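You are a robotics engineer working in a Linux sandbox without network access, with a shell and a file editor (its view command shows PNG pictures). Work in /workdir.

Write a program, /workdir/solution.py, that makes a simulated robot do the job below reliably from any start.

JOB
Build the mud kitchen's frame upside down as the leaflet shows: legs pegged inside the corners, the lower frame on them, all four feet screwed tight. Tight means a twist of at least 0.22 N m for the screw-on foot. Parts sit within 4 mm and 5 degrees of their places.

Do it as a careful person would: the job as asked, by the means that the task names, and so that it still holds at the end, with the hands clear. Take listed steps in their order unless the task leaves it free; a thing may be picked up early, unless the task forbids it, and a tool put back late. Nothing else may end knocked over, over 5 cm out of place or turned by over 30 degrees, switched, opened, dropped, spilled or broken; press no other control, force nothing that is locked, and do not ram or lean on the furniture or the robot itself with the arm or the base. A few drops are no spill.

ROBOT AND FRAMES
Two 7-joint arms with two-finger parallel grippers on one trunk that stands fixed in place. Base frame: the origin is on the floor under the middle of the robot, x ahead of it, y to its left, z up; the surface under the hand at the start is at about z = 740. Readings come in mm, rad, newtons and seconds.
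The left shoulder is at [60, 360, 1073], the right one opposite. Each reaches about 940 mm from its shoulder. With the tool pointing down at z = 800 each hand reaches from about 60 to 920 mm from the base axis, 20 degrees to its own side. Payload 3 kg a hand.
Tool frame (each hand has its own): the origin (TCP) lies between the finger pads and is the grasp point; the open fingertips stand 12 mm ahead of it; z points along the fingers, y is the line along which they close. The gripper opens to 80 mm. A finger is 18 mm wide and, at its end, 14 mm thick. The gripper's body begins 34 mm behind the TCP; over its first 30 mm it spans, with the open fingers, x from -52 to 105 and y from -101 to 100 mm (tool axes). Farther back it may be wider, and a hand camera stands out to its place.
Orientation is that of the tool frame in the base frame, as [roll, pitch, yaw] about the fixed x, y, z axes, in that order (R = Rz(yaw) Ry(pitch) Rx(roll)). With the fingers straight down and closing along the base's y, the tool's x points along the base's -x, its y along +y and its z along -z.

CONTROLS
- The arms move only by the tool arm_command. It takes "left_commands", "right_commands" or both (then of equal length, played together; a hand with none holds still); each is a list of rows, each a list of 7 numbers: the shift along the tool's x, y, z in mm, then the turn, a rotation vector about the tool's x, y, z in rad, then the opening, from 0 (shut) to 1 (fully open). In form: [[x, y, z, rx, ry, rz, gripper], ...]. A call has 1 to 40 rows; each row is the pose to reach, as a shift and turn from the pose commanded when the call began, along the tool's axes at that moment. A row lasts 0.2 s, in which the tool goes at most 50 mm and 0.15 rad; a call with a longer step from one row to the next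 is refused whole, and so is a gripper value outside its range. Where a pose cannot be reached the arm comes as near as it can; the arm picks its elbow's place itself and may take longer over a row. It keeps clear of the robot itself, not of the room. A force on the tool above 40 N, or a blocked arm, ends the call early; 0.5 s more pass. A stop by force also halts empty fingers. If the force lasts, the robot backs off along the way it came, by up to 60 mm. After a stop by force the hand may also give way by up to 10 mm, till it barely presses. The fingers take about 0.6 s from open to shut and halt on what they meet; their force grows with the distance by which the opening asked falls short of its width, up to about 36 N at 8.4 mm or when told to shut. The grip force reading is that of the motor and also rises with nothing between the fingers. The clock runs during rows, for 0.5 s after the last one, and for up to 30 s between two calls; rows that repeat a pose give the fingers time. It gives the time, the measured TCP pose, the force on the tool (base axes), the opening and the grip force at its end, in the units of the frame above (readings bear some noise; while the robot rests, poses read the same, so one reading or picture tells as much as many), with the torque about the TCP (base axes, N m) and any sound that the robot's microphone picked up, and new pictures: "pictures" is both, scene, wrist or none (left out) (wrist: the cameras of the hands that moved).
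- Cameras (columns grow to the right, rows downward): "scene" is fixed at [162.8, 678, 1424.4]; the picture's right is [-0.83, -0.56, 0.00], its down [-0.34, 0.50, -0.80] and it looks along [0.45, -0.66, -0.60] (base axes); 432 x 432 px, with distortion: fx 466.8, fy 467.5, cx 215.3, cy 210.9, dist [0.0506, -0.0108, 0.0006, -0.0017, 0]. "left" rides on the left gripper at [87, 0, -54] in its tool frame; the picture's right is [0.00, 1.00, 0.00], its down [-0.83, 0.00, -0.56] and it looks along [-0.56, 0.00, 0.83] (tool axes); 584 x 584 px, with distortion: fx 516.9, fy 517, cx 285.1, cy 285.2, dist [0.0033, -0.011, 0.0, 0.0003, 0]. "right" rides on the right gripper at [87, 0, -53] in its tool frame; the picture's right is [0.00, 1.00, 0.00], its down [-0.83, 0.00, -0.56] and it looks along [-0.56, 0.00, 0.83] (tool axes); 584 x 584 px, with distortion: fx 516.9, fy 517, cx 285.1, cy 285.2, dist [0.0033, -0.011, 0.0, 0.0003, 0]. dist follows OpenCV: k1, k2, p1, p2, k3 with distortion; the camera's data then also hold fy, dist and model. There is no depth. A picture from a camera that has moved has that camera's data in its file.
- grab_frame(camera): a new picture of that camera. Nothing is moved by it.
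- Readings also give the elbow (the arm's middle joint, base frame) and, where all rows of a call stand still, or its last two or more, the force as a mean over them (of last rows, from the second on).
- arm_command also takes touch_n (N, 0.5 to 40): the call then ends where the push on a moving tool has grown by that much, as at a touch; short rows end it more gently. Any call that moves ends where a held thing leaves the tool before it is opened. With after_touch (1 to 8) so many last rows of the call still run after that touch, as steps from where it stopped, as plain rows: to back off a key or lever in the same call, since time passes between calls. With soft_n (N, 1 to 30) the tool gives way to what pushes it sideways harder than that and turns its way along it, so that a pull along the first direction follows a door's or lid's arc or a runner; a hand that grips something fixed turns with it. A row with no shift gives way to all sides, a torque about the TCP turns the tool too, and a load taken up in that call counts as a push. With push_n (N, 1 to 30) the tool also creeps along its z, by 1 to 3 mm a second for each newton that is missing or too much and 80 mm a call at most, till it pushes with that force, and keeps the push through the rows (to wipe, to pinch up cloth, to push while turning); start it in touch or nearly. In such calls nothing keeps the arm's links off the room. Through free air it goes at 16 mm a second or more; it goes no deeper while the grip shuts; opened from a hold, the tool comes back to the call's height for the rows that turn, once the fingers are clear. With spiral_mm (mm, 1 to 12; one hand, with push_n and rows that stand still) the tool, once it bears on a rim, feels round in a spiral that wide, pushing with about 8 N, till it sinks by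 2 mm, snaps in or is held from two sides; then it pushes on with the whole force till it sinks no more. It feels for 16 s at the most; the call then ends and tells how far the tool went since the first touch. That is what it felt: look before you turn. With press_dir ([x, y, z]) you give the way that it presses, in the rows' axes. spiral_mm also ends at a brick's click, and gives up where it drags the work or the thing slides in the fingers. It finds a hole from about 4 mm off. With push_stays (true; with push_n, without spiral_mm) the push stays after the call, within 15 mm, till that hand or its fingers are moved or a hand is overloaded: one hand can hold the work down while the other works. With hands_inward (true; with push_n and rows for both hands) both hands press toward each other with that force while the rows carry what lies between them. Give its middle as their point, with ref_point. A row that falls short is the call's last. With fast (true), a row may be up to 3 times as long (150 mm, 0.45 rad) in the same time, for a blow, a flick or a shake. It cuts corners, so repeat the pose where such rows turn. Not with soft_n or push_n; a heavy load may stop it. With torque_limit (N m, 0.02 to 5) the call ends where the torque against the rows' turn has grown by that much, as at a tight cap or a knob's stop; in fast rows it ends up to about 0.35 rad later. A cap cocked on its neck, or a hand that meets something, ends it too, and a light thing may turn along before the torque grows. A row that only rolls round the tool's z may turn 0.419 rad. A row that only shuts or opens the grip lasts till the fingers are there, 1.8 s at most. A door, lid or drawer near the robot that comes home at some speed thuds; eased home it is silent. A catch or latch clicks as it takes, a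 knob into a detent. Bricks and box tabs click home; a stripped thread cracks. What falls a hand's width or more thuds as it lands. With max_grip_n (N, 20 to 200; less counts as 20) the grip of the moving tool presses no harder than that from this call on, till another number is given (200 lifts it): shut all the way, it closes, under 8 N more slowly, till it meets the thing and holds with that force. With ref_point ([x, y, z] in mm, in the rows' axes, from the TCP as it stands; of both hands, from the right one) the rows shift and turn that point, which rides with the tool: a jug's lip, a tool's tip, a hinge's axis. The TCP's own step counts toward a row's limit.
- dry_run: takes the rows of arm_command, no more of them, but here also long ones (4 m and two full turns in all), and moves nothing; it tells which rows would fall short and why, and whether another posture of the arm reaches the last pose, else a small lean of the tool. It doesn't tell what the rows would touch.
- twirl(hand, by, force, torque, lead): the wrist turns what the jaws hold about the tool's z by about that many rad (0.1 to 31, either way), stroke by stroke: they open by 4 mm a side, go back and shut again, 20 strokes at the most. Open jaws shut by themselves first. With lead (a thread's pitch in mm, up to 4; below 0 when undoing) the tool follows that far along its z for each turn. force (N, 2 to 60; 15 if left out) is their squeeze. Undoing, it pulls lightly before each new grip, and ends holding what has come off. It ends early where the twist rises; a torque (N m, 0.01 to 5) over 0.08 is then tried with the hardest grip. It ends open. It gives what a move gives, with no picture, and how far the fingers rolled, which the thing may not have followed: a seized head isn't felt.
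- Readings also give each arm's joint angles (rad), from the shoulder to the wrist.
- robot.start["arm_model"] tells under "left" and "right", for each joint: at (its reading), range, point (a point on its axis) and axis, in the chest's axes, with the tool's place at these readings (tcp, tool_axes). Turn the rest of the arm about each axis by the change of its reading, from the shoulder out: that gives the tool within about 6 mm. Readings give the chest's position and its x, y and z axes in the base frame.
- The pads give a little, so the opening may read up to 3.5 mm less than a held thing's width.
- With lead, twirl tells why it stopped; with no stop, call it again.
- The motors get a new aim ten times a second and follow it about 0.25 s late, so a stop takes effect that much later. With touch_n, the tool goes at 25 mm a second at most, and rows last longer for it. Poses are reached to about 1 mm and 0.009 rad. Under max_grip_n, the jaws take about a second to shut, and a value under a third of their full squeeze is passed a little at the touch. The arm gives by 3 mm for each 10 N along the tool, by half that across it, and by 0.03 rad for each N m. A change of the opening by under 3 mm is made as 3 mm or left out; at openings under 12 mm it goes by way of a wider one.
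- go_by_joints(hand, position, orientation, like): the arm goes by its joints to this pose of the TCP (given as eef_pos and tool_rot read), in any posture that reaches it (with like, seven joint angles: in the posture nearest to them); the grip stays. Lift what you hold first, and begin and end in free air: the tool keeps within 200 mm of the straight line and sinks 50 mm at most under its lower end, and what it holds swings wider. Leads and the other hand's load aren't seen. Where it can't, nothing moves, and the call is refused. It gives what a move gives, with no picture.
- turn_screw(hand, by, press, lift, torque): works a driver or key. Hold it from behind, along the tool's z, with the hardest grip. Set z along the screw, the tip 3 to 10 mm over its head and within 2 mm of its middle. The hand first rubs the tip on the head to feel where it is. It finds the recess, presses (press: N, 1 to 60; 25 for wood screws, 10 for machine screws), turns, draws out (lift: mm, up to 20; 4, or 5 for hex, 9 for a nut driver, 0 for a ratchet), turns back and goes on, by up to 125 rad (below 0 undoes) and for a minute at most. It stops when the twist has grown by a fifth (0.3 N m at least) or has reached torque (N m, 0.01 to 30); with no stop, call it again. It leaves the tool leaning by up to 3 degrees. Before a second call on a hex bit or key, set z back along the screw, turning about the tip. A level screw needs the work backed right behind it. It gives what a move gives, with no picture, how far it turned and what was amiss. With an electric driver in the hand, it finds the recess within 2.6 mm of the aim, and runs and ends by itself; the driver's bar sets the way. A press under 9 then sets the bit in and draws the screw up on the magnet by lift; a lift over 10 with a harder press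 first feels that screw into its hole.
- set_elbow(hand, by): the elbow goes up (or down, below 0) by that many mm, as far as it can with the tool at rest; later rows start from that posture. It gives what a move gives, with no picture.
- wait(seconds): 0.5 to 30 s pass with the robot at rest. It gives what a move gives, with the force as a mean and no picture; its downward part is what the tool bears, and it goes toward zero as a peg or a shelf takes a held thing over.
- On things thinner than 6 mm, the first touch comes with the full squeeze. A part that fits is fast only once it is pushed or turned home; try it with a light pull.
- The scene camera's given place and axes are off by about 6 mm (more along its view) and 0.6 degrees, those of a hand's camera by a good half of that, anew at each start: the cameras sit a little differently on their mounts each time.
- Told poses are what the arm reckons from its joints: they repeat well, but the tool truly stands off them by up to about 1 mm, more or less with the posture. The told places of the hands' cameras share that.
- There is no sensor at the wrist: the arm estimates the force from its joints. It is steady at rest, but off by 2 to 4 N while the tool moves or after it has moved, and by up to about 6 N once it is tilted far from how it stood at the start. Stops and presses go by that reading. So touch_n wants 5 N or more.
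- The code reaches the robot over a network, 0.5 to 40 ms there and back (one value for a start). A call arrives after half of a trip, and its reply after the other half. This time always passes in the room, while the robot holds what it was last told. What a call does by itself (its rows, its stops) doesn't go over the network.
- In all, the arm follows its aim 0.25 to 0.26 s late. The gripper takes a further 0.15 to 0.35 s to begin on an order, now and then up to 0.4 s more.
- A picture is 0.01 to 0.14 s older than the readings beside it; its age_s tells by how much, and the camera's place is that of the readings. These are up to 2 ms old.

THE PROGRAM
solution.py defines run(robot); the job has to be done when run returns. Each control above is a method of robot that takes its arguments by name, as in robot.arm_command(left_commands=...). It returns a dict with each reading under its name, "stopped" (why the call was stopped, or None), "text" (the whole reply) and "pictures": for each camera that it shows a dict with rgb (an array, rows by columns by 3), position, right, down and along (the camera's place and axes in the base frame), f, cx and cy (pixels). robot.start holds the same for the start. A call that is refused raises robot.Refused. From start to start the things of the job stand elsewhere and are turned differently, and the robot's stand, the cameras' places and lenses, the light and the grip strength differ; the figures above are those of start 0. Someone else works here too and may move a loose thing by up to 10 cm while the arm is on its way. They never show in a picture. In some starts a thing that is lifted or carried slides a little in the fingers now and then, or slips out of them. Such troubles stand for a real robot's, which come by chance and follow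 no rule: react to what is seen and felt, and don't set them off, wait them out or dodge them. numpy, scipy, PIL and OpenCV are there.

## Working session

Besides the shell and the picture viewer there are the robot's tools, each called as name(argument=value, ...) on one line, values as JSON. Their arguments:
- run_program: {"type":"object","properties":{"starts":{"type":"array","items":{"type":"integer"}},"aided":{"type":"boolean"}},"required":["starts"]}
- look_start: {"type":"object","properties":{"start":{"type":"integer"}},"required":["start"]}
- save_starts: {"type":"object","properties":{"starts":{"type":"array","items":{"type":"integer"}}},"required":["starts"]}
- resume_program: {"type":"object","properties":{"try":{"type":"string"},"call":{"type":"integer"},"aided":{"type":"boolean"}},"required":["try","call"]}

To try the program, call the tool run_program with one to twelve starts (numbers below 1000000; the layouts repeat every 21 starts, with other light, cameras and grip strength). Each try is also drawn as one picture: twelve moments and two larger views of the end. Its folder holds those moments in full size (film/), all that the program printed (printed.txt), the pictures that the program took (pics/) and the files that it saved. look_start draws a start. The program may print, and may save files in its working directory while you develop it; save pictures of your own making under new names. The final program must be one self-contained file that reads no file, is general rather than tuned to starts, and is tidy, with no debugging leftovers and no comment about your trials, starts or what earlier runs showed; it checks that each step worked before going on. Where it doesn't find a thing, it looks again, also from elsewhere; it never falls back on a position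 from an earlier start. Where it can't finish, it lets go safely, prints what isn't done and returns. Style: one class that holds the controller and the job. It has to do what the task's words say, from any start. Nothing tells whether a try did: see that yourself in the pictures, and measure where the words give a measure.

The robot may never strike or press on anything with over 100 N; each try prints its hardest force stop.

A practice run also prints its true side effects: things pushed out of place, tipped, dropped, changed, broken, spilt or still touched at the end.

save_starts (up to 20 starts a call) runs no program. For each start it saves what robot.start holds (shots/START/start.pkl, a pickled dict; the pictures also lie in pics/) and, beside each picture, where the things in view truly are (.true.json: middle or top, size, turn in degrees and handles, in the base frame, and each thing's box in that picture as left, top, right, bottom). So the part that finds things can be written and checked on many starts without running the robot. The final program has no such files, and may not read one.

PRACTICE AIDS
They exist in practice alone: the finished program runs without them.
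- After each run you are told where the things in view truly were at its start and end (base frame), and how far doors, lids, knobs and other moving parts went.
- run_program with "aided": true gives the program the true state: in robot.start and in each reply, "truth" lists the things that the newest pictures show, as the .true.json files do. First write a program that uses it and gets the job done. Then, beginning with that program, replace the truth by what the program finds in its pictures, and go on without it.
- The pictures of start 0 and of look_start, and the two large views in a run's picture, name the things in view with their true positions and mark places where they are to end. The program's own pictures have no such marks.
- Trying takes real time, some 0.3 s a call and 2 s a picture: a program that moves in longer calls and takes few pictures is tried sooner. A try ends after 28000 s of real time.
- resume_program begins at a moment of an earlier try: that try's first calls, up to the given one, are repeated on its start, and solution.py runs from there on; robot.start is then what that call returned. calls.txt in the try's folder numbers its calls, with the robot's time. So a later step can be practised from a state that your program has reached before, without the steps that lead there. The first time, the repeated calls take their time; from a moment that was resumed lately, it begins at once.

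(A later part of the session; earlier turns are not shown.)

```bash
cd /workdir && cat src/00_head.py src/10_motion.py
```

```text
"""Builds the mud kitchen's frame upside down: legs, pegs, long rails, short rails, feet.

Lengths are in mm and angles in rad. A pose is a place p and a rotation matrix R in the base frame.
Parts are found in the hand cameras' pictures by colour, and measured by fitting their edges.
"""
import contextlib
import functools
import itertools
from types import SimpleNamespace

import cv2
import numpy as np
from scipy import ndimage
from scipy.optimize import linear_sum_assignment
from scipy.spatial.transform import Rotation

HANDS = ('left', 'right')
SENSE = {'left': -1, 'right': 1}
X, Y, Z = np.eye(3)
DOWN = np.diag([-1.0, 1.0, -1.0])
DEG = np.pi / 180
NOTHING = np.zeros((0, 5, 3))

TABLE = 740.0
FRAME_TOP, FRAME_FLOOR = 66.0, 10.0
SOCKET_X, SOCKET_Y = 148.5, 88.5
LEG_WOOD, LEG_TIP, LEG_HOLE = 170.0, 199.0, 30.0
PEG_HEAD, PEG_SHAFT = 27.3, 56.0
FOOT_HEIGHT, THREAD_PITCH = 20.3, 1.25
RAIL_LEVEL, RAIL_GRIP = 189.0, 61.0
FRAME_LIFT = 32.0
RAIL_HALF = {'long rail': SOCKET_X + 15, 'short rail': SOCKET_Y + 15}

UPPER_ARM, FOREARM, FOREARM_BEND, WRIST_OFFSET, HAND_LENGTH = 326.6, 392.8, 0.2116, 88.0, 207.0
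SPANS = 250.0, UPPER_ARM + FOREARM - 8


class Record(SimpleNamespace):
    """Named values. Two records are equal only if they are the same one."""

    __eq__, __ne__, __hash__ = object.__eq__, object.__ne__, object.__hash__


def turn(vector):
    return Rotation.from_rotvec(vector).as_matrix()


def turn_of(R):
    return Rotation.from_matrix(R).as_rotvec()


def unit(v):
    return v / np.maximum(np.linalg.norm(v, axis=-1, keepdims=True), 1e-9)


def wrap(angle, period=2 * np.pi):
    return (angle + period / 2) % period - period / 2


def heading(v):
    return np.arctan2(v[1], v[0])


def first_of(plans):
    return next(filter(None, plans), None)


def points_on(lines):
    """Points spread along each of the lines, which are given by their ends."""
    return lines[:, :1] + (lines[:, 1:] - lines[:, :1]) * np.linspace(0.1, 0.9, 8)[:, None]


def pose_in(outer, p, R):
    """Poses given in the frame of something, in the base frame."""
    return outer.p + p @ outer.R.T, outer.R @ R


def aim(yaw, tilt=0.0):
    """The tool pointing down, turned by yaw, with its tip swung by tilt away from its camera."""
    return turn(Z * yaw) @ turn(-Y * tilt) @ DOWN


def prism(outline, low, high, axis=2, smooth=False):
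    """A convex solid: a counter-clockwise outline drawn out along an axis."""
    outline = np.asarray(outline, float)
    count = len(outline)
    corners = np.vstack([np.c_[outline, np.full(count, end)] for end in (low, high)])
    along = np.roll(outline, -1, 0) - outline
    normals = np.vstack([unit(np.c_[along[:, 1], -along[:, 0], np.zeros(count)]), -Z, Z])
    corners, normals = np.roll(corners, axis + 1, 1), np.roll(normals, axis + 1, 1)
    return Record(corners=corners, normals=normals, offsets=(corners @ normals.T).max(0), smooth=smooth)


def box(xs, ys, zs):
    (x0, x1), (y0, y1) = sorted(xs), sorted(ys)
    return prism([(x0, y0), (x1, y0), (x1, y1), (x0, y1)], *sorted(zs))


def rod(radius, low, high, axis=2, sides=16):
    angles = (np.arange(sides) + 0.5) * 2 * np.pi / sides
    outline = np.c_[np.cos(angles), np.sin(angles)] * radius / (np.cos(np.pi / sides) if sides < 16 else 0.99)
    return prism(outline, low, high, axis, smooth=sides >= 16)


def depth_in(solids, points):
    """How deep each point lies in the solids; below zero outside them."""
    return np.max([(s.offsets - points @ s.normals.T).min(-1) for s in solids], 0)


def blocks_of(solids):
    """The solids' bounding blocks. A block is 5 rows: its three axes, its middle and its half sizes."""
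    bounds = [(s.corners.min(0), s.corners.max(0)) for s in solids]
    return np.array([np.vstack([np.eye(3), (low + high) / 2, (high - low) / 2]) for low, high in bounds])


def blocks_at(blocks, p, R):
    """The blocks carried to one pose or to many."""
    moved = blocks[:, :4] @ np.swapaxes(R, -1, -2)[..., None, :, :]
    moved[..., 3, :] += p[..., None, :]
    return np.concatenate([moved, np.broadcast_to(blocks[:, 4:], moved[..., :1, :].shape)], -2)


def gaps(moving, fixed, far=60.0):
    """For each set of moving blocks, how near it comes to the fixed ones; below zero if they overlap."""
    if len(moving) > 150:
        return np.concatenate([gaps(moving[i:i + 150], fixed, far) for i in range(0, len(moving), 150)])
    offset = fixed[:, 3] - moving[:, :, None, 3]
    spans = [(np.abs(b[..., :3, :]) * b[..., 4, :, None]).sum(-2) for b in (moving, fixed)]
    i, j, k = np.nonzero((np.abs(offset) - spans[0][:, :, None] - spans[1]).max(-1) < far)
    a, b = moving[i, j], fixed[k]
    crossed = np.cross(a[:, :3, None], b[:, None, :3]).reshape(-1, 9, 3)
    axes = np.concatenate([a[:, :3], b[:, :3], unit(crossed)], 1)
    extent = sum((np.abs(axes @ c[:, :3].transpose(0, 2, 1)) * c[:, None, 4]).sum(2) for c in (a, b))
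    apart = np.abs((axes * offset[i, j, k][:, None]).sum(2)) - extent
    apart[np.linalg.norm(axes, axis=2) < 0.5] = -np.inf
    result = np.full(len(moving), far)
    np.minimum.at(result, i, apart.max(1))
    return result


def shape(solids, holes=(), step=5.0):
    """The solids with sample points on their outer edges and on the rims of their holes."""
    samples = []
    for solid in solids:
        count = len(solid.corners) // 2
        for i in range(count):
            j = (i + 1) % count
            edges = [(i, j, i, count), (count + i, count + j, i, count + 1)]
            if not solid.smooth:
                edges.append((j, count + j, i, j))
            for a, b, first, second in edges:
                a, b = solid.corners[a], solid.corners[b]
                pieces = max(2, round(np.linalg.norm(b - a) / step))
                for t in (np.arange(pieces) + 0.5) / pieces:
                    samples.append([a + t * (b - a), unit(b - a), solid.normals[first], solid.normals[second]])
    samples = np.array(samples)
    points, _, first, second = samples.transpose(1, 0, 2)
    covered = [depth_in(solids, points + 0.4 * first * a + 0.4 * second * b) > 0 for a, b in ((1, -1), (-1, 1))]
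    samples = list(samples[~np.any(covered, 0)])
    for centre, normal, radius in holes:
        across = np.roll(normal, 1)
        for angle in np.arange(12) * np.pi / 6:
            spoke = turn(normal * angle) @ across
            samples.append([centre + radius * spoke, np.cross(normal, spoke), normal, normal])
    corners = np.vstack([s.corners for s in solids])
    return Record(solids=solids, holes=holes, samples=np.array(samples), blocks=blocks_of(solids),
                  corners=corners, bounds=box(*zip(corners.min(0), corners.max(0))))


def part_shapes():
    signs = list(itertools.product((1, -1), repeat=2))
    walls = (FRAME_FLOOR, FRAME_TOP)
    frame = [box((-180, 180), (-120, 120), (0, FRAME_FLOOR)), box((-8, 8), (-104, 104), walls)]
    for s in (1, -1):
        frame += [box((-180, 180), (104 * s, 120 * s), walls), box((164 * s, 180 * s), (-104, 104), walls)]
    for s, t in signs:
        frame += [box((119 * s, 164 * s), (59 * t, 73 * t), walls), box((119 * s, 133 * s), (73 * t, 104 * t), walls)]
    peg_holes = [(np.array([180 * s, SOCKET_Y * t, FRAME_FLOOR + LEG_HOLE]), X * s, 4.8) for s, t in signs]
    shapes = {
        'frame': shape(frame, peg_holes, step=8.0),
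        'leg': shape([box((-15, 15), (-15, 15), (0, LEG_WOOD)), rod(4, LEG_WOOD, LEG_TIP)],
                     [(np.array([15 * s, 0, LEG_HOLE]), X * s, 4.8) for s in (1, -1)], step=4.0),
        'peg': shape([rod(10.62, -PEG_HEAD, 0, axis=0, sides=8), rod(4, 0, PEG_SHAFT - 4, axis=0),
                      rod(2, PEG_SHAFT - 0.5, PEG_SHAFT, axis=0)], step=2.5),
        'foot': shape([rod(16.9, 0, 17, sides=24), rod(15, 17, FOOT_HEIGHT, sides=24)]),
    }
    for kind, tongue in (('long rail', (-9, 0)), ('short rail', (0, 9))):
        half = RAIL_HALF[kind]
        solids = [box((31 - half, half - 31), (-15, 15), (-9, 9))]
        solids += [box((s * (half - 31), s * half), (-15, 15), tongue) for s in (1, -1)]
        holes = [(np.array([s * (half - 15), 0, z]), Z * t, 4.8) for s in (1, -1) for z, t in zip(tongue, (-1, 1))]
        shapes[kind] = shape(solids, holes, step=4.0)
    shapes['leaflet'] = shape([prism([(1, -95), (261, 55), (260, 57), (0, -93)], -210, 210, axis=1),
                               box((-93, 95), (-210, 210), (0, 1))], step=12.0)
    board = blocks_of([box((-5, 30), (-215, 215), (5, 310))])
    shapes['leaflet'].blocks = blocks_at(board, -95 * X, turn(Y * 30 * DEG))
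    return shapes


@functools.lru_cache(256)
def hand_solids(opening):
    """The two fingers and then the rest of the hand, in the tool frame."""
    half = opening / 2
    solids = [box((-9.5, 9.5), (s * half, s * (half + 15)), (-10, 12)) for s in (1, -1)]
    solids += [box((-11, 11), (s * half, s * (half + 27)), (-34, -10)) for s in (1, -1)]
    return solids + [box((-24, 24), (-101, 101), (-100, -34)), box((-53, -24), (-21, 21), (-85, -41)),
                     box((24, 100), (-17, 17), (-100, -47)), box((100, 113), (-17, 17), (-85, -53)),
                     box((-48, 48), (-92, 92), (-140, -100)), box((-50, 50), (-50, 50), (-300, -140))]


def grasp_group(points, yaws, tilts, rest=np.eye(3)):
    """Grasps from above, at these points, of a part that lies turned by rest: place, turn and tilt of each."""
    return [(point @ rest, rest.T @ aim(yaw * DEG, tilt * DEG), tilt)
            for point, yaw, tilt in itertools.product(np.array(points, float), yaws, tilts)]


def grasp_set(kind, widths, opening, fitting, fetching):
    """Tool poses in the part's frame: first those with which it can be fitted, then those that only fetch it.

    Widths are the part's along its own axes. Grasps in which the hand would meet the part are left out.
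    """
    points, turns, tilts = map(np.array, zip(*fitting, *fetching))
    fits = np.arange(len(points)) < len(fitting)
    kept = fits | (gaps(blocks_at(hand_blocks(opening)[4:], points, turns), SHAPES[kind].blocks) > 3)
    aside = np.abs(points[:, 0] if 'rail' in kind else points[:, 2] - points[0, 2])
    cost = 0.06 * aside + 12 * DEG * np.abs(tilts - tilts[0]) * fits
    return Record(widths=widths, opening=opening, p=points[kept], R=turns[kept], fits=fits[kept], cost=cost[kept])


def part_grasps():
    quarters, halves, all_round, slight = range(0, 360, 90), (0, 180), range(0, 360, 15), range(-45, 46, 15)
    grasps = {
        'frame': grasp_set('frame', (16, 16, 16), 50, grasp_group([(0, 0, 52)], (90, 270), [0]),
                           grasp_group([(0, 0, 54)], (90, 270), (-15, 15))),
        'leg': grasp_set('leg', (29.7, 29.7, 29.7), 50,
                         grasp_group([(0, 0, 168)], quarters, [0])
                         + grasp_group([(0, 0, 165)], quarters, (-30, -15, 15, 30)),
                         grasp_group([(0, 0, z) for z in (160, 135, 100, 60)], quarters, range(-150, 151, 15))),
        'peg': grasp_set('peg', (21, 21, 21), 42, grasp_group([(-15, 0, 4.5)], [0], (20, 14)),
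                         grasp_group([(-14, 0, 4.5)], halves, slight)),
        'foot': grasp_set('foot', (32.5, 32.5, 20), 50, grasp_group([(0, 0, 15.5)], all_round, [0]),
                          grasp_group([(0, 0, 15)], all_round, slight)
                          + grasp_group([(0, 0, -5)], all_round, [0], FLIPPED)
                          + grasp_group([(0, 0, 9)], all_round, (-90, -75, -60, 60, 75, 90))),
    }
    for kind, half in RAIL_HALF.items():
        inner, points = half - 15 - RAIL_GRIP, [(x, 0, 6) for x in np.linspace(42 - half, half - 42, 7)]
        grasps[kind] = grasp_set(kind, (29.6, 29.6, 17.7), 42,
                                 grasp_group([(-inner, 0, 6)], [0], [0]) + grasp_group([(inner, 0, 6)], [180], [0]),
                                 [grasp for rest in (UPRIGHT, FLIPPED, ON_SIDE, ON_SIDE.T)
                                  for grasp in grasp_group(points, halves, slight, rest)])
    return grasps


def frame_seats():
    """Where each part belongs, in the frame's axes, and by which turns it looks the same there."""
    seats = []
    for s in (1, -1):
        seats += [('long rail', (0, SOCKET_Y * s, RAIL_LEVEL), 0, 2),
                  ('short rail', (SOCKET_X * s, 0, RAIL_LEVEL), 90, 2)]
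        for y in (SOCKET_Y, -SOCKET_Y):
            seats += [('leg', (SOCKET_X * s, y, FRAME_FLOOR), 0, 2), ('foot', (SOCKET_X * s, y, RAIL_LEVEL + 9), 0, 4),
                      ('peg', (180 * s, y, FRAME_FLOOR + LEG_HOLE), 90 + 90 * s, 1)]
    return [Record(kind=kind, p=np.array(p, float), R=turn(Z * yaw * DEG), part=None, done=False, tries=0,
                   alike=turn(Z * np.arange(count)[:, None] * 2 * np.pi / count)) for kind, p, yaw, count in seats]


class Setback(Exception):
    """A step didn't work; the text tells how."""


@functools.lru_cache(256)
def hand_blocks(opening):
    return blocks_of(hand_solids(opening))


UPRIGHT, FLIPPED, ON_SIDE, ON_FACE = turn(np.array([(0, 0, 0), (180, 0, 0), (90, 0, 0), (0, 90, 0)]) * DEG)
SHAPES = part_shapes()
GRASPS = part_grasps()
BUILT = np.concatenate([blocks_of([SHAPES['frame'].bounds])]
                       + [blocks_at(SHAPES[seat.kind].blocks, seat.p, seat.R) for seat in frame_seats()])
UNKNOWN, GREEN, WOOD, RED, BLACK, PALE = range(6)
LOOKS = {'frame': [(box((-180, 180), (-120, 120), (0, FRAME_TOP)), WOOD)],
         'long rail': [(box((-163, 163), (-15, 15), (-9, 9)), WOOD)],
         'leg': [(SHAPES['leg'].solids[0], WOOD)],
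         'short rail': [(box((-103, 103), (-15, 15), (-9, 9)), WOOD)],
         'peg': [(SHAPES['peg'].solids[0], RED), (rod(5, 0, PEG_SHAFT, axis=0), WOOD)],
         'foot': [(rod(17, 0, FOOT_HEIGHT), BLACK)],
         'leaflet': [(box((-95, 95), (-210, 210), (0, 20)), None)]}
CELL, TOUCHING = 3.0, 9.0
WORKSPACE = (300, 1260), (-860, 860)
ORDER = ('leg', 'peg', 'long rail', 'short rail', 'foot')
COUNT = {'frame': 1, 'long rail': 2, 'leg': 4, 'short rail': 2, 'peg': 4, 'foot': 4}
RESTS = {'frame': [UPRIGHT], 'long rail': [UPRIGHT, FLIPPED, ON_SIDE], 'leg': [UPRIGHT, ON_SIDE],
         'short rail': [UPRIGHT, FLIPPED, ON_SIDE], 'peg': [UPRIGHT, turn(Y * 8 * DEG)], 'foot': [UPRIGHT, ON_SIDE]}
LYING = {'leg': [ON_FACE], 'long rail': RESTS['long rail'], 'short rail': RESTS['short rail']}
PERCHES = FRAME_FLOOR, 18.0, FRAME_TOP, RAIL_LEVEL + 9
ON_TABLE, ANYHOW = [5, 5, 0.1, 0.001, 0.001, 0.1], [6, 6, 6, 0.15, 0.15, 0.15]
WRIST_BLOCKS = blocks_of([box((-50, 90), (-54, 54), (-54, 54))])
FOREARM_BLOCKS = blocks_of([box((-130, 50), (30, 134), (-52, 52)), box((-270, -130), (-30, 115), (-56, 56)),
                            box((-440, -220), (-85, 85), (-60, 130))])

SURVEY = [(550, -50, 30), (350, 50, 30), (650, 50, 60), (550, 350, 60), (550, 450, -90), (650, 450, -60),
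          (650, 650, -30), (400, 600, -30)]
HOME_JOINTS = [0.0, -0.5, -0.5, 2.2, -0.25, 1.4, -0.9]
MEETING_PLACE = np.array([560, 0, 1120.0])
MEETING_TURNS = np.array([aim(toward * DEG, tilt * DEG) @ turn(Z * roll * DEG) for toward in range(0, 360, 30)
                          for tilt in (30, 45, 60, 75, 90) for roll in range(0, 360, 30)])
PRESS_TURNS = np.array([aim(yaw * DEG, tilt * DEG) for tilt in (0, 15, -15, 30, 42) for yaw in range(0, 360, 20)])
UNSEEN = blocks_of([box((380, 1200), (-800, 800), (TABLE, TABLE + 225))])
CAMERA_PLACE, CAMERA_AXIS = np.array([86.6, 0, -53.5]), np.array([-0.562, 0, 0.827])
IN_HAND = {'frame': [1, 2, 0.5, 0.005, 0.01, 0.01], 'leg': [2, 2, 1, 0.02, 0.02, 0.02],
           'peg': [0.01, 2, 0.01, 0.0001, 0.0001, 0.0001], 'foot': [2, 2, 0.05, 0.0005, 0.0005, 0.0001],
           'long rail': [1, 2, 0.3, 0.005, 0.02, 0.03], 'short rail': [1, 2, 0.3, 0.005, 0.02, 0.03]}
SLID = [4, 2, 4, 0.02, 0.1, 0.02]
PROBES = 2.2 * np.array([(0, 0, 0), (1, 0, 0), (-1, 0, 0), (0, 1, 0), (0, -1, 0), (1, 1, 0), (-1, -1, 0), (1, -1, 0),
                         (-1, 1, 0), (0, 2, 0), (0, -2, 0)])
PEG_PROBES = (0, 0), (2.5, 0), (-2.5, 0), (1.5, 2.5), (1.5, -2.5), (5, 0)
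LEAST_QUALITY = {'frame': 0.5, 'leg': 0.5, 'peg': 0.3, 'long rail': 0.25, 'short rail': 0.25, 'foot': 0.5}
STROKE, FOOT_TWIST = 5.3, 0.3
MOST_STEPS, MOST_SETBACKS, MOST_STALLS, MOST_TRIES = 120, 16, 5, 3


class Builder:
    """The controller and the job."""

    def __init__(self, robot):
        self.robot = robot
        self.now = robot.start
        self.arms = robot.start['arm_model']
        self.shoulder = {hand: np.add(self.arms[hand]['point'][0], robot.start['chest position']) for hand in HANDS}
        self.opening = {hand: self.width(hand) for hand in HANDS}
        self.mount = {hand: np.zeros(6) for hand in HANDS}
        self.bias = {hand: np.zeros(3) for hand in HANDS}
        self.held = {hand: None for hand in HANDS}
        self.table_tint = {}
        self.parts = []
        self.table_top = self.table_area = None
        self.frame = None
        self.seats = frame_seats()
        self.work_pose, self.sited = None, False
        self.failures = []
        self.unseen = UNSEEN
        self.attempt = None

    # ---------------------------------------------------------------- readings and plain moves

    def tool(self, hand):
        return (self.now[hand + '_eef_pos'] + self.bias[hand],
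                Rotation.from_euler('xyz', self.now[hand + '_tool_rot']).as_matrix())

    def width(self, hand):
        return float(self.now[hand + '_grip_width'])

    def force(self, hand):
        return np.array(self.now[hand + '_contact_force'])

    def take(self, reply):
        """Keeps a reply's readings, and lets what the hands hold ride along."""
        self.now = reply
        for hand, part in self.held.items():
            if part is not None:
                p, R = self.tool(hand)
                part.p, part.R = p + R @ part.in_hand[0], R @ part.in_hand[1]
        return reply['stopped']

    def rows(self, hand, places, turns):
        p, R = self.tool(hand)
        opening = np.full(len(places), np.clip(self.opening[hand] / 80, 0, 1))
        return np.c_[(places - p) @ R, turn_of(R.T @ turns), opening].tolist()

    def follow(self, hand, places, turns, **options):
        """Runs through the poses, one a row. Returns why the arm stopped early, if it did."""
        while len(places):
            swing = np.linalg.norm(turn_of(self.tool(hand)[1].T @ turns[:40]), axis=1)
            count = int(np.argmax(np.r_[swing, np.inf] > 2.9))
            rows = self.rows(hand, places[:count], turns[:count])
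            stopped = self.take(self.robot.arm_command(**{hand + '_commands': rows}, **options))
            if stopped:
                return stopped
            places, turns = places[count:], turns[count:]
        return None

    @staticmethod
    def line(start, end, step=42.0, spin=0.0):
        """Poses from start to end, at most step apart; spin is the part of the turn that is about the vertical."""
        (p0, R0), (p1, R1) = start, end
        rest = turn_of(R0.T @ turn(-Z * spin) @ R1)
        count = int(max(np.linalg.norm(p1 - p0) / step, (np.linalg.norm(rest) + abs(spin)) / 0.135)) + 1
        t = np.arange(1, count + 1)[:, None] / count
        return p0 + t * (p1 - p0), turn(t * spin * Z) @ R0 @ turn(t * rest)

    def move(self, hand, p, R=None, step=42.0, **options):
        here = self.tool(hand)
        return self.follow(hand, *self.line(here, (p, here[1] if R is None else R), step), **options)

    def shift(self, hand, by, step=42.0, **options):
        return self.move(hand, self.tool(hand)[0] + by, step=step, **options)

    def set_jaws(self, hand, opening, **options):
        self.opening[hand] = opening
        return self.shift(hand, np.zeros(3), **options)

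    def roll(self, hand, angle, lead=0.0):
        """Turns the tool about its own axis, and advances it by lead for each full turn."""
        count = int(abs(angle) / 0.41) + 1
        rows = [[0, 0, lead * part / (2 * np.pi), 0, 0, part, self.opening[hand] / 80]
                for part in (angle * (i + 1) / count for i in range(count))]
        return self.take(self.robot.arm_command(**{hand + '_commands': rows}))

    def wind_back(self, hand):
        """Rolls the wrist to where it has most of its turn before it."""
        self.roll(hand, self.twist_range(hand)[0] + 0.15 - SENSE[hand] * self.now[hand + '_joint angles'][6])

    # ---------------------------------------------------------------- reach and room

    def posture(self, hand, p, R):
        """The elbow-up posture at one pose or many. Its slack, in mm, is below zero where the arm can't do it."""
        shoulder = self.shoulder[hand]
        z = R[..., 2]
        flange = p - HAND_LENGTH * z
        forearm = (flange - shoulder) * (1, 1, 0)
        for _ in range(8):
            out = unit(forearm - z * (forearm * z).sum(-1, keepdims=True))
            wrist = flange - WRIST_OFFSET * out
            span = np.linalg.norm(wrist - shoulder, axis=-1, keepdims=True)
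            ahead = (wrist - shoulder) / span
            above = unit(Z - ahead * ahead[..., 2:])
            length = span.clip(200, UPPER_ARM + FOREARM)
            lift = np.arccos(np.clip((UPPER_ARM ** 2 + length ** 2 - FOREARM ** 2) / (2 * UPPER_ARM * length), -1, 1))
            elbow = shoulder + UPPER_ARM * (ahead * np.cos(lift) + above * np.sin(lift))
            dip = np.arcsin(UPPER_ARM * np.sin(lift) / FOREARM) - FOREARM_BEND
            forearm = ahead * np.cos(dip) - above * np.sin(dip)
        bend = np.arccos(np.clip((forearm * z).sum(-1), -1, 1))
        low, high = self.twist_range(hand)
        twist = np.arctan2((out * R[..., 1]).sum(-1), -(out * R[..., 0]).sum(-1))
        twist = wrap(twist - (low + high) / 2) + (low + high) / 2
        span = span[..., 0]
        slack = np.min([SPANS[1] - span, span - SPANS[0], 300 * (bend - 0.25),
                        300 * (twist - low - 0.12), 300 * (high - 0.12 - twist),
                        300 * ((unit(out * (1, 1, 0)) * ahead).sum(-1) - 0.2)], 0)
        return Record(slack=slack, span=span, twist=twist, forearm=forearm, wrist=wrist, out=out,
                      azimuth=np.arctan2(out[..., 1], out[..., 0]))

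    def within_reach(self, hand, p, R):
        """The place, shifted level toward or away from the shoulder as far as the arm's length asks."""
        span = self.posture(hand, p, R).span
        excess = span - np.clip(span, SPANS[0] + 5, SPANS[1] - 10)
        return p + unit((self.shoulder[hand] - p) * (1, 1, 0)) * 1.1 * excess

    def arm_blocks(self, hand, places, turns, opening):
        """The blocks that hand, wrist and forearm fill at these poses."""
        posture = self.posture(hand, places, turns)
        inward = np.cross(posture.out, turns[..., 2]) * SENSE[hand]
        blocks = [blocks_at(hand_blocks(round(opening)), places, turns)]
        for shape_blocks, along in ((WRIST_BLOCKS, posture.out), (FOREARM_BLOCKS, posture.forearm)):
            axes = np.stack([along, inward, np.cross(along, inward)], -1)
            blocks.append(blocks_at(shape_blocks, posture.wrist, axes))
        return np.concatenate(blocks, 1)

    def obstacles(self, without=(), parts=None):
        blocks = [blocks_at(SHAPES[part.kind].blocks, part.p, part.R)
                  for part in (self.parts if parts is None else parts) if part not in without]
        return np.concatenate(blocks + [NOTHING])

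    def room(self, hand, places, turns):
        """How clear the arm and its load stay of all else at each of these poses."""
        other = self.other(hand)
        fixed = self.obstacles(without=[self.held[hand]])
        p, R = self.tool(other)
        fixed = np.concatenate([fixed, self.unseen, self.arm_blocks(other, p[None], R[None], self.width(other))[0]])
        moving = self.arm_blocks(hand, places, turns, max(self.width(hand), self.opening[hand]))
        part = self.held[hand]
        if part is not None:
            load = blocks_at(SHAPES[part.kind].blocks, places + turns @ part.in_hand[0], turns @ part.in_hand[1])
            moving = np.concatenate([moving, load], 1)
        return np.minimum(gaps(moving, fixed), self.headroom(moving))

    @staticmethod
    def headroom(blocks):
        """How far each set of blocks stays above the table."""
        return (blocks[..., 3, 2] - (np.abs(blocks[..., :3, 2]) * blocks[..., 4, :]).sum(-1)).min(-1) - TABLE

    @staticmethod
    def other(hand):
        return HANDS[1 - HANDS.index(hand)]

    def twist_range(self, hand):
        return np.sort(np.multiply(self.arms[hand]['range'][6], SENSE[hand]))

    def upright(self, hand, p, twist):
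        """The tool pointing down, as near to the place as the arm reaches, with the wrist rolled so."""
        p = self.within_reach(hand, p, DOWN)
        return p, turn(Z * (self.posture(hand, p, DOWN).twist - twist)) @ DOWN

    def detours(self, hand, start, goal):
        """Lists of poses that lead from start to goal, the low and direct ones first."""
        yield [start, goal]
        ends, low = (start, goal), max(start[0][2], goal[0][2])
        twists = np.clip([self.posture(hand, *end).twist for end in ends], *(self.twist_range(hand) + (0.5, -0.5)))
        for by_hub, height in itertools.product((False, True), np.r_[low, low + 8, low + 30:1220:30]):
            hub = [self.upright(hand, np.array([500, -250 * SENSE[hand], height]), twist) for twist in twists] * by_hub
            first, last = ((self.within_reach(hand, np.r_[p[:2], height], R), R) for p, R in ends)
            yield [start, first, *hub, last, goal]
            if max(R[2, 2] for _, R in ends) > -0.99:
                rise, fall = ((np.r_[p[:2], min(height, p[2] + 30)], R) for p, R in ends)
                first, last = (self.upright(hand, np.r_[p[:2], height], twist) for (p, _), twist in zip(ends, twists))
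                yield [start, rise, first, *hub, last, fall, goal]

    def route(self, hand, goal):
        """The poses of a clear way from here to the goal, or None. Only near its ends may it be tight."""
        def poses(stops, step):
            pieces = [self.line(a, b, step, self.spin(hand, a, b)) for a, b in zip(stops, stops[1:])]
            return [np.concatenate(x) for x in zip(*pieces)]

        start, narrow = self.tool(hand), None
        ends = np.array([start[0], goal[0]]), np.array([start[1], goal[1]])
        near_ends = np.minimum(self.room(hand, *ends) - 1, 6)
        slack = min(0, self.posture(hand, *ends).slack.min()) - 4
        for stops in self.detours(hand, start, goal):
            places, turns = poses(stops, 12.0)
            if self.posture(hand, places, turns).slack.min() > slack:
                needed = np.min([room + 0.25 * np.linalg.norm((places - p)[:, :2], axis=1)
                                 + 25 * np.linalg.norm(turn_of(R.T @ turns), axis=1)
                                 for room, p, R in zip(near_ends, *ends)], 0)
                room = self.room(hand, places, turns)
                if np.all(room > np.minimum(needed, 22)):
                    return poses(stops, 42.0)
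                if narrow is None and np.all(room > np.minimum(needed, 9)):
                    narrow = poses(stops, 25.0)
        return narrow

    def spin(self, hand, start, end):
        """The turn about the vertical from start to end, the way round that the wrist allows."""
        a, b = self.posture(hand, *start), self.posture(hand, *end)
        expected = b.azimuth - a.azimuth - (b.twist - a.twist)
        *_, sine, cosine = Rotation.from_matrix(end[1] @ start[1].T).as_quat()
        return expected + wrap(2 * np.arctan2(sine, cosine) - expected)

    def travel(self, hand, p, R):
        """Goes through free air to the pose. Tells whether it got there."""
        way = self.route(hand, (p, R))
        if way is None or self.follow(hand, *way):
            return False
        here, facing = self.tool(hand)
        return np.linalg.norm(here - p) < 10 and np.linalg.norm(turn_of(facing.T @ R)) < 0.06

    def look(self, hand):
        """Takes a picture, and brings the hand's readings into line with the camera's told place."""
        view = self.make_view(hand, self.robot.grab_frame(camera=hand)['pictures'][hand])
        p, R = self.tool(hand)
        self.bias[hand] += 0.25 * (view.told_p - p - R @ CAMERA_PLACE)
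        return view
```

```bash
cd /workdir && cat src/50_handle.py src/70_run.py
```

```text
    # ---------------------------------------------------------------- looking, taking and putting down

    @staticmethod
    def survey_pose(hand, x, y, yaw):
        side = 1 if hand == 'left' else -1
        return np.array([x, side * y, 1200.0]), aim(side * yaw * DEG)

    def go_home(self, hand):
        """Takes the hand aside, and its arm back to the usual posture if that has drifted."""
        p, R = self.survey_pose(hand, *SURVEY[-1])
        there = np.linalg.norm(self.tool(hand)[0] - p) < 30 or self.travel(hand, p, R)
        drift = np.abs(np.subtract(self.now[hand + '_joint angles'], HOME_JOINTS)).max()
        if there and drift > 0.6 and self.held[hand] is None:
            with contextlib.suppress(self.robot.Refused):
                self.take(self.robot.go_by_joints(hand=hand, position=self.now[hand + '_eef_pos'],
                                                  orientation=self.now[hand + '_tool_rot'], like=HOME_JOINTS))

    def go(self, hand, p, R):
        """Travels to the pose, with the other hand out of the way."""
        self.go_home(self.other(hand))
        arrived = self.travel(hand, p, R)
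        if self.held[hand]:
            self.check_grip(hand)
        if not arrived:
            raise Setback(f"the {hand} hand didn't get through")

    def survey(self):
        """Looks the whole table over with both hands, and from other places too if something isn't found."""
        self.unseen, views = UNSEEN, []
        for hand in sorted(HANDS, key=lambda hand: -abs(self.tool(hand)[0][1])) * 2:
            self.go_home(hand)
        for aside in (0, 60, -60):
            for hand in HANDS:
                self.opening[hand] = 80
                for x, y, yaw in SURVEY:
                    if self.travel(hand, *self.survey_pose(hand, x + aside, y - abs(aside), yaw + aside / 2)):
                        views.append(self.look(hand))
                self.go_home(hand)
            self.take_stock(views)
            if not self.missing():
                break
        self.unseen = NOTHING
        self.work_pose, self.sited = self.frame, len(self.open_seats('leg')) < COUNT['leg']

    def look_at(self, hand, target, distance, tilts, yaws=np.arange(24) * 15 * DEG):
        """A view with the target in its middle, from the handiest of the given tool turns."""
        turns = np.array([aim(yaw, tilt * DEG) for tilt in tilts for yaw in yaws])
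        places = target - turns @ (CAMERA_PLACE + distance * CAMERA_AXIS)
        posture = self.posture(hand, places, turns)
        cost = np.abs(posture.twist - self.posture(hand, *self.tool(hand)).twist) + np.arange(len(turns)) // len(yaws)
        self.go_home(self.other(hand))
        usable = np.flatnonzero((posture.slack > 8) & (self.room(hand, places, turns) > 12))
        for i in usable[np.argsort(cost[usable])][:4]:
            self.travel(hand, places[i], turns[i])
            p, R = self.tool(hand)
            if np.linalg.norm((target - p) @ R - CAMERA_PLACE - distance * CAMERA_AXIS) < 60:
                return self.look(hand)
        raise Setback(f"the {hand} hand didn't get a view")

    def hover(self, hand, p, R):
        """A view of a grasp, from over it."""
        self.go(hand, self.within_reach(hand, p + R @ (25, 0, -110), R), R)
        return self.look(hand)

    def recheck(self, part, view):
        """Measures a resting part anew, and makes sure that its neighbours are where they were."""
        before, confirmed = part.p, self.confirm(part, [view], self.parts)
        if part.kind == 'foot' and abs(part.R[2, 2]) > 0.9:
            self.orient(part, [view])
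        if not confirmed or np.linalg.norm(part.p - before) > 10:
            raise Setback(f"the {part.kind} isn't where it was")
        for other in self.loose():
            share, count = self.agreement(other, [view], self.parts)
            if count > 30 and share < 0.25:
                raise Setback(f"a {other.kind} isn't where it was")

    def hold(self, hand, part):
        p, R = self.tool(hand)
        part.in_hand = (part.p - p) @ R, R.T @ part.R
        self.held[hand] = part

    def tool_for(self, hand, p, R):
        """The tool's pose that puts what it holds at this pose."""
        offset, turned = self.held[hand].in_hand
        facing = R @ turned.T
        return p - facing @ offset, facing

    def carry(self, hand, poses, step, **options):
        """Takes what the hand holds through the poses. Returns why it stopped early, if it did."""
        stops = [self.tool(hand)] + [self.tool_for(hand, *pose) for pose in poses]
        pieces = [self.line(start, end, step) for start, end in zip(stops, stops[1:])]
        stopped = self.follow(hand, *(np.concatenate(x) for x in zip(*pieces)), **options)
        self.check_grip(hand)
        return stopped

    def bring(self, hand, p, R):
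        """Carries what the hand holds through free air to the pose, and returns the view from there."""
        self.go(hand, *self.tool_for(hand, p, R))
        return self.check_load(hand)

    @staticmethod
    def grip_width(part, R):
        """How wide the part is between the fingers of a tool that is turned so."""
        return GRASPS[part.kind].widths[np.abs(R[:, 1] @ part.R).argmax()]

    def gripping(self, hand):
        return self.held[hand] is not None and self.width(hand) > min(GRASPS[self.held[hand].kind].widths) / 2

    def spans(self, hand, part):
        """Whether the fingers stand as far apart as the part is wide."""
        return abs(self.width(hand) - self.grip_width(part, self.tool(hand)[1])) < 4

    def check_grip(self, hand):
        if not self.spans(hand, self.held[hand]):
            raise Setback(f"the {self.held[hand].kind} isn't between the fingers as it should be")

    def check_load(self, hand):
        """Measures how the part sits in the fingers, and returns the view."""
        self.check_grip(hand)
        part, view, axes = self.held[hand], self.look(hand), np.kron(np.eye(2), self.tool(hand)[1])
        firm, slid = (Record(kind=part.kind, p=part.p, R=part.R) for _ in range(2))
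        for tried, spread in (firm, IN_HAND[part.kind]), (slid, SLID):
            self.fit([tried], [view], [axes @ np.diag(np.square(spread)) @ axes.T], (8, 5, 3, 2),
                     [self.frame] * (part.kind in ('peg', 'leg')))
        far = np.linalg.norm(slid.p - firm.p) > 3.5 or np.linalg.norm(turn_of(firm.R.T @ slid.R)) > 4 * DEG
        best = slid if slid.quality > firm.quality + 0.1 and (far or firm.quality < 0.55) else firm
        if best.quality < LEAST_QUALITY[part.kind]:
            raise Setback(f'the {part.kind} sits badly in the fingers')
        vars(part).update(vars(best))
        self.hold(hand, part)
        return view

    def pick(self, part, way):
        """Looks at the part once more, takes it in this way and lifts it a little."""
        hand, table = way.hand, GRASPS[part.kind]
        self.attempt = part, hand, way.index
        self.opening[hand] = table.opening
        self.recheck(part, self.hover(hand, *pose_in(part, way.p, way.R)))
        p, R = pose_in(part, way.p, way.R)
        self.go(hand, p - 40 * R[:, 2], R)
        self.move(hand, p - 20 * R[:, 2], R, step=20)
        if self.move(hand, p, R, step=10, touch_n=12):
            raise Setback(f'the fingers met something on the way to the {part.kind}')
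        self.set_jaws(hand, 0, max_grip_n=200)
        self.hold(hand, part)
        part.origin = Record(p=part.p, R=part.R)
        self.check_grip(hand)
        self.shift(hand, FRAME_LIFT * Z, step=15)
        self.check_load(hand)

    def hand_over(self, way):
        """Passes what one hand holds to the other, which takes it in this way."""
        giver, taker = way.first.hand, way.hand
        part = self.held[giver]
        self.bring(giver, way.air.p, way.air.R)
        p, R = pose_in(part, way.p, way.R)
        self.opening[taker] = GRASPS[part.kind].opening
        if not self.travel(taker, p - 60 * R[:, 2], R):
            raise Setback(f"the {taker} hand didn't get through")
        self.move(taker, p - 30 * R[:, 2], R, step=15)
        if not self.move(taker, p, R, step=5, touch_n=10):
            self.set_jaws(taker, 0, max_grip_n=200)
        if not self.spans(taker, part):
            self.draw_off(taker, GRASPS[part.kind].opening, 70)
            raise Setback(f"the {part.kind} doesn't pass from hand to hand")
        self.held[giver] = None
        self.hold(taker, part)
        self.draw_off(giver, self.width(giver) + 8, 70)

    def draw_off(self, hand, opening, back):
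        """Opens the fingers and draws them away along their own axis."""
        self.set_jaws(hand, opening)
        self.held[hand] = None
        self.shift(hand, -back * self.tool(hand)[1][:, 2], step=25)

    def let_go(self, hand, back=55):
        self.draw_off(hand, GRASPS[self.held[hand].kind].opening, back)

    def put_down(self, hand, spot):
        """Lowers the held part from just over the spot till it rests there, and checks that it does."""
        part = self.held[hand]
        self.move(hand, *self.tool_for(hand, spot.p - Z, spot.R), step=4, touch_n=10)
        grasp = self.tool(hand)
        self.let_go(hand)
        rest = getattr(spot, 'settled', spot)
        part.p, part.R = rest.p, rest.R
        self.recheck(part, self.hover(hand, *grasp))

    def free_hands(self):
        """Puts what the hands still hold back where it was taken, and raises them clear of the work."""
        for hand, part in self.held.items():
            if self.gripping(hand):
                if part.kind == 'peg' and self.clearance(part, [self.frame]) < 3:
                    self.shift(hand, -(PEG_SHAFT + 5) * unit(part.R[:, 0] * (1, 1, 0)), step=8)
                self.shift(hand, 35 * Z, step=8)
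            if self.gripping(hand):
                if self.travel(hand, *self.tool_for(hand, part.origin.p + 30 * Z, part.origin.R)):
                    self.put_down(hand, part.origin)
                elif self.gripping(hand):
                    self.shift(hand, (TABLE - self.tool(hand)[0][2]) * Z, step=5, touch_n=8)
                    self.let_go(hand)
            if self.held[hand]:
                self.parts.remove(part)
                self.held[hand] = None
            p, R = self.tool(hand)
            if p[2] < TABLE + 260:
                self.set_jaws(hand, min(self.width(hand) + 12, 80))
                self.shift(hand, -40 * R[:, 2], step=20)
                twist = np.clip(self.posture(hand, p, R).twist, *(self.twist_range(hand) + (0.5, -0.5)))
                self.travel(hand, *self.upright(hand, np.r_[p[:2], TABLE + 300], twist))

    def drag(self, part, press, spot):
        """Presses the shut fingers on the part, slides it to the spot, and checks that it has come along."""
        hand = press.hand
        self.attempt = part, hand, press.index
        self.opening[hand] = 0
        self.recheck(part, self.hover(hand, *pose_in(part, press.p, press.R)))
        p, R = pose_in(part, press.p, press.R)
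        self.go(hand, p - 30 * R[:, 2], R)
        self.move(hand, p - 8 * R[:, 2], R, step=12)
        self.move(hand, p + 6 * R[:, 2], R, step=3, touch_n=6)
        self.shift(hand, (spot.p - part.p) * (1, 1, 0), step=6, push_n=10)
        self.draw_off(hand, 0, 50)
        part.p = spot.p
        self.recheck(part, self.hover(hand, *pose_in(part, press.p, press.R)))

    def relocate(self, plan):
        """Takes a part or the frame to the planned spot."""
        if not plan.way:
            self.drag(plan.part, plan.press, plan.spot)
            return
        part, hand, spot = plan.part, plan.way.hand, plan.spot
        frame_way = list(zip(*self.frame_way(spot)))[1:]
        self.pick(part, plan.way.first or plan.way)
        if plan.way.first:
            self.hand_over(plan.way)
            part.origin = spot
        if part is self.frame:
            self.carry(hand, frame_way, 42)
            self.check_load(hand)
        else:
            self.bring(hand, spot.p + 30 * Z, spot.R)
        self.put_down(hand, spot)
        if part is self.frame:
            self.work_pose = self.frame

    def build(self):
        """Works step by step. It looks the table over at first, after each setback and at the end."""
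        unsure, stalls = True, 0
        for _ in range(MOST_STEPS):
            try:
                if unsure:
                    self.free_hands()
                    self.survey()
                self.attempt = None
                worked = self.next_step()
                if unsure and not worked:
                    break
                unsure, stalls = not worked, 0
            except (Setback, self.robot.Refused) as setback:
                print(f'setback: {setback}')
                self.failures.append(self.attempt)
                unsure, stalls = True, stalls + 1
                if len(self.failures) > MOST_SETBACKS or stalls > MOST_STALLS:
                    break
        self.withdraw()

    def withdraw(self):
        """Lets go of all, takes the hands away and tells what isn't done."""
        for _ in range(2):
            with contextlib.suppress(Setback, self.robot.Refused):
                self.free_hands()
                for hand in HANDS:
                    self.go_home(hand)
        left = [f"{count} of {COUNT[kind]} for '{kind}'" for kind in ORDER
                if (count := sum(seat.kind == kind and not seat.done for seat in self.seats))]
        print('not done: ' + ', '.join(left) if left else 'done')
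```

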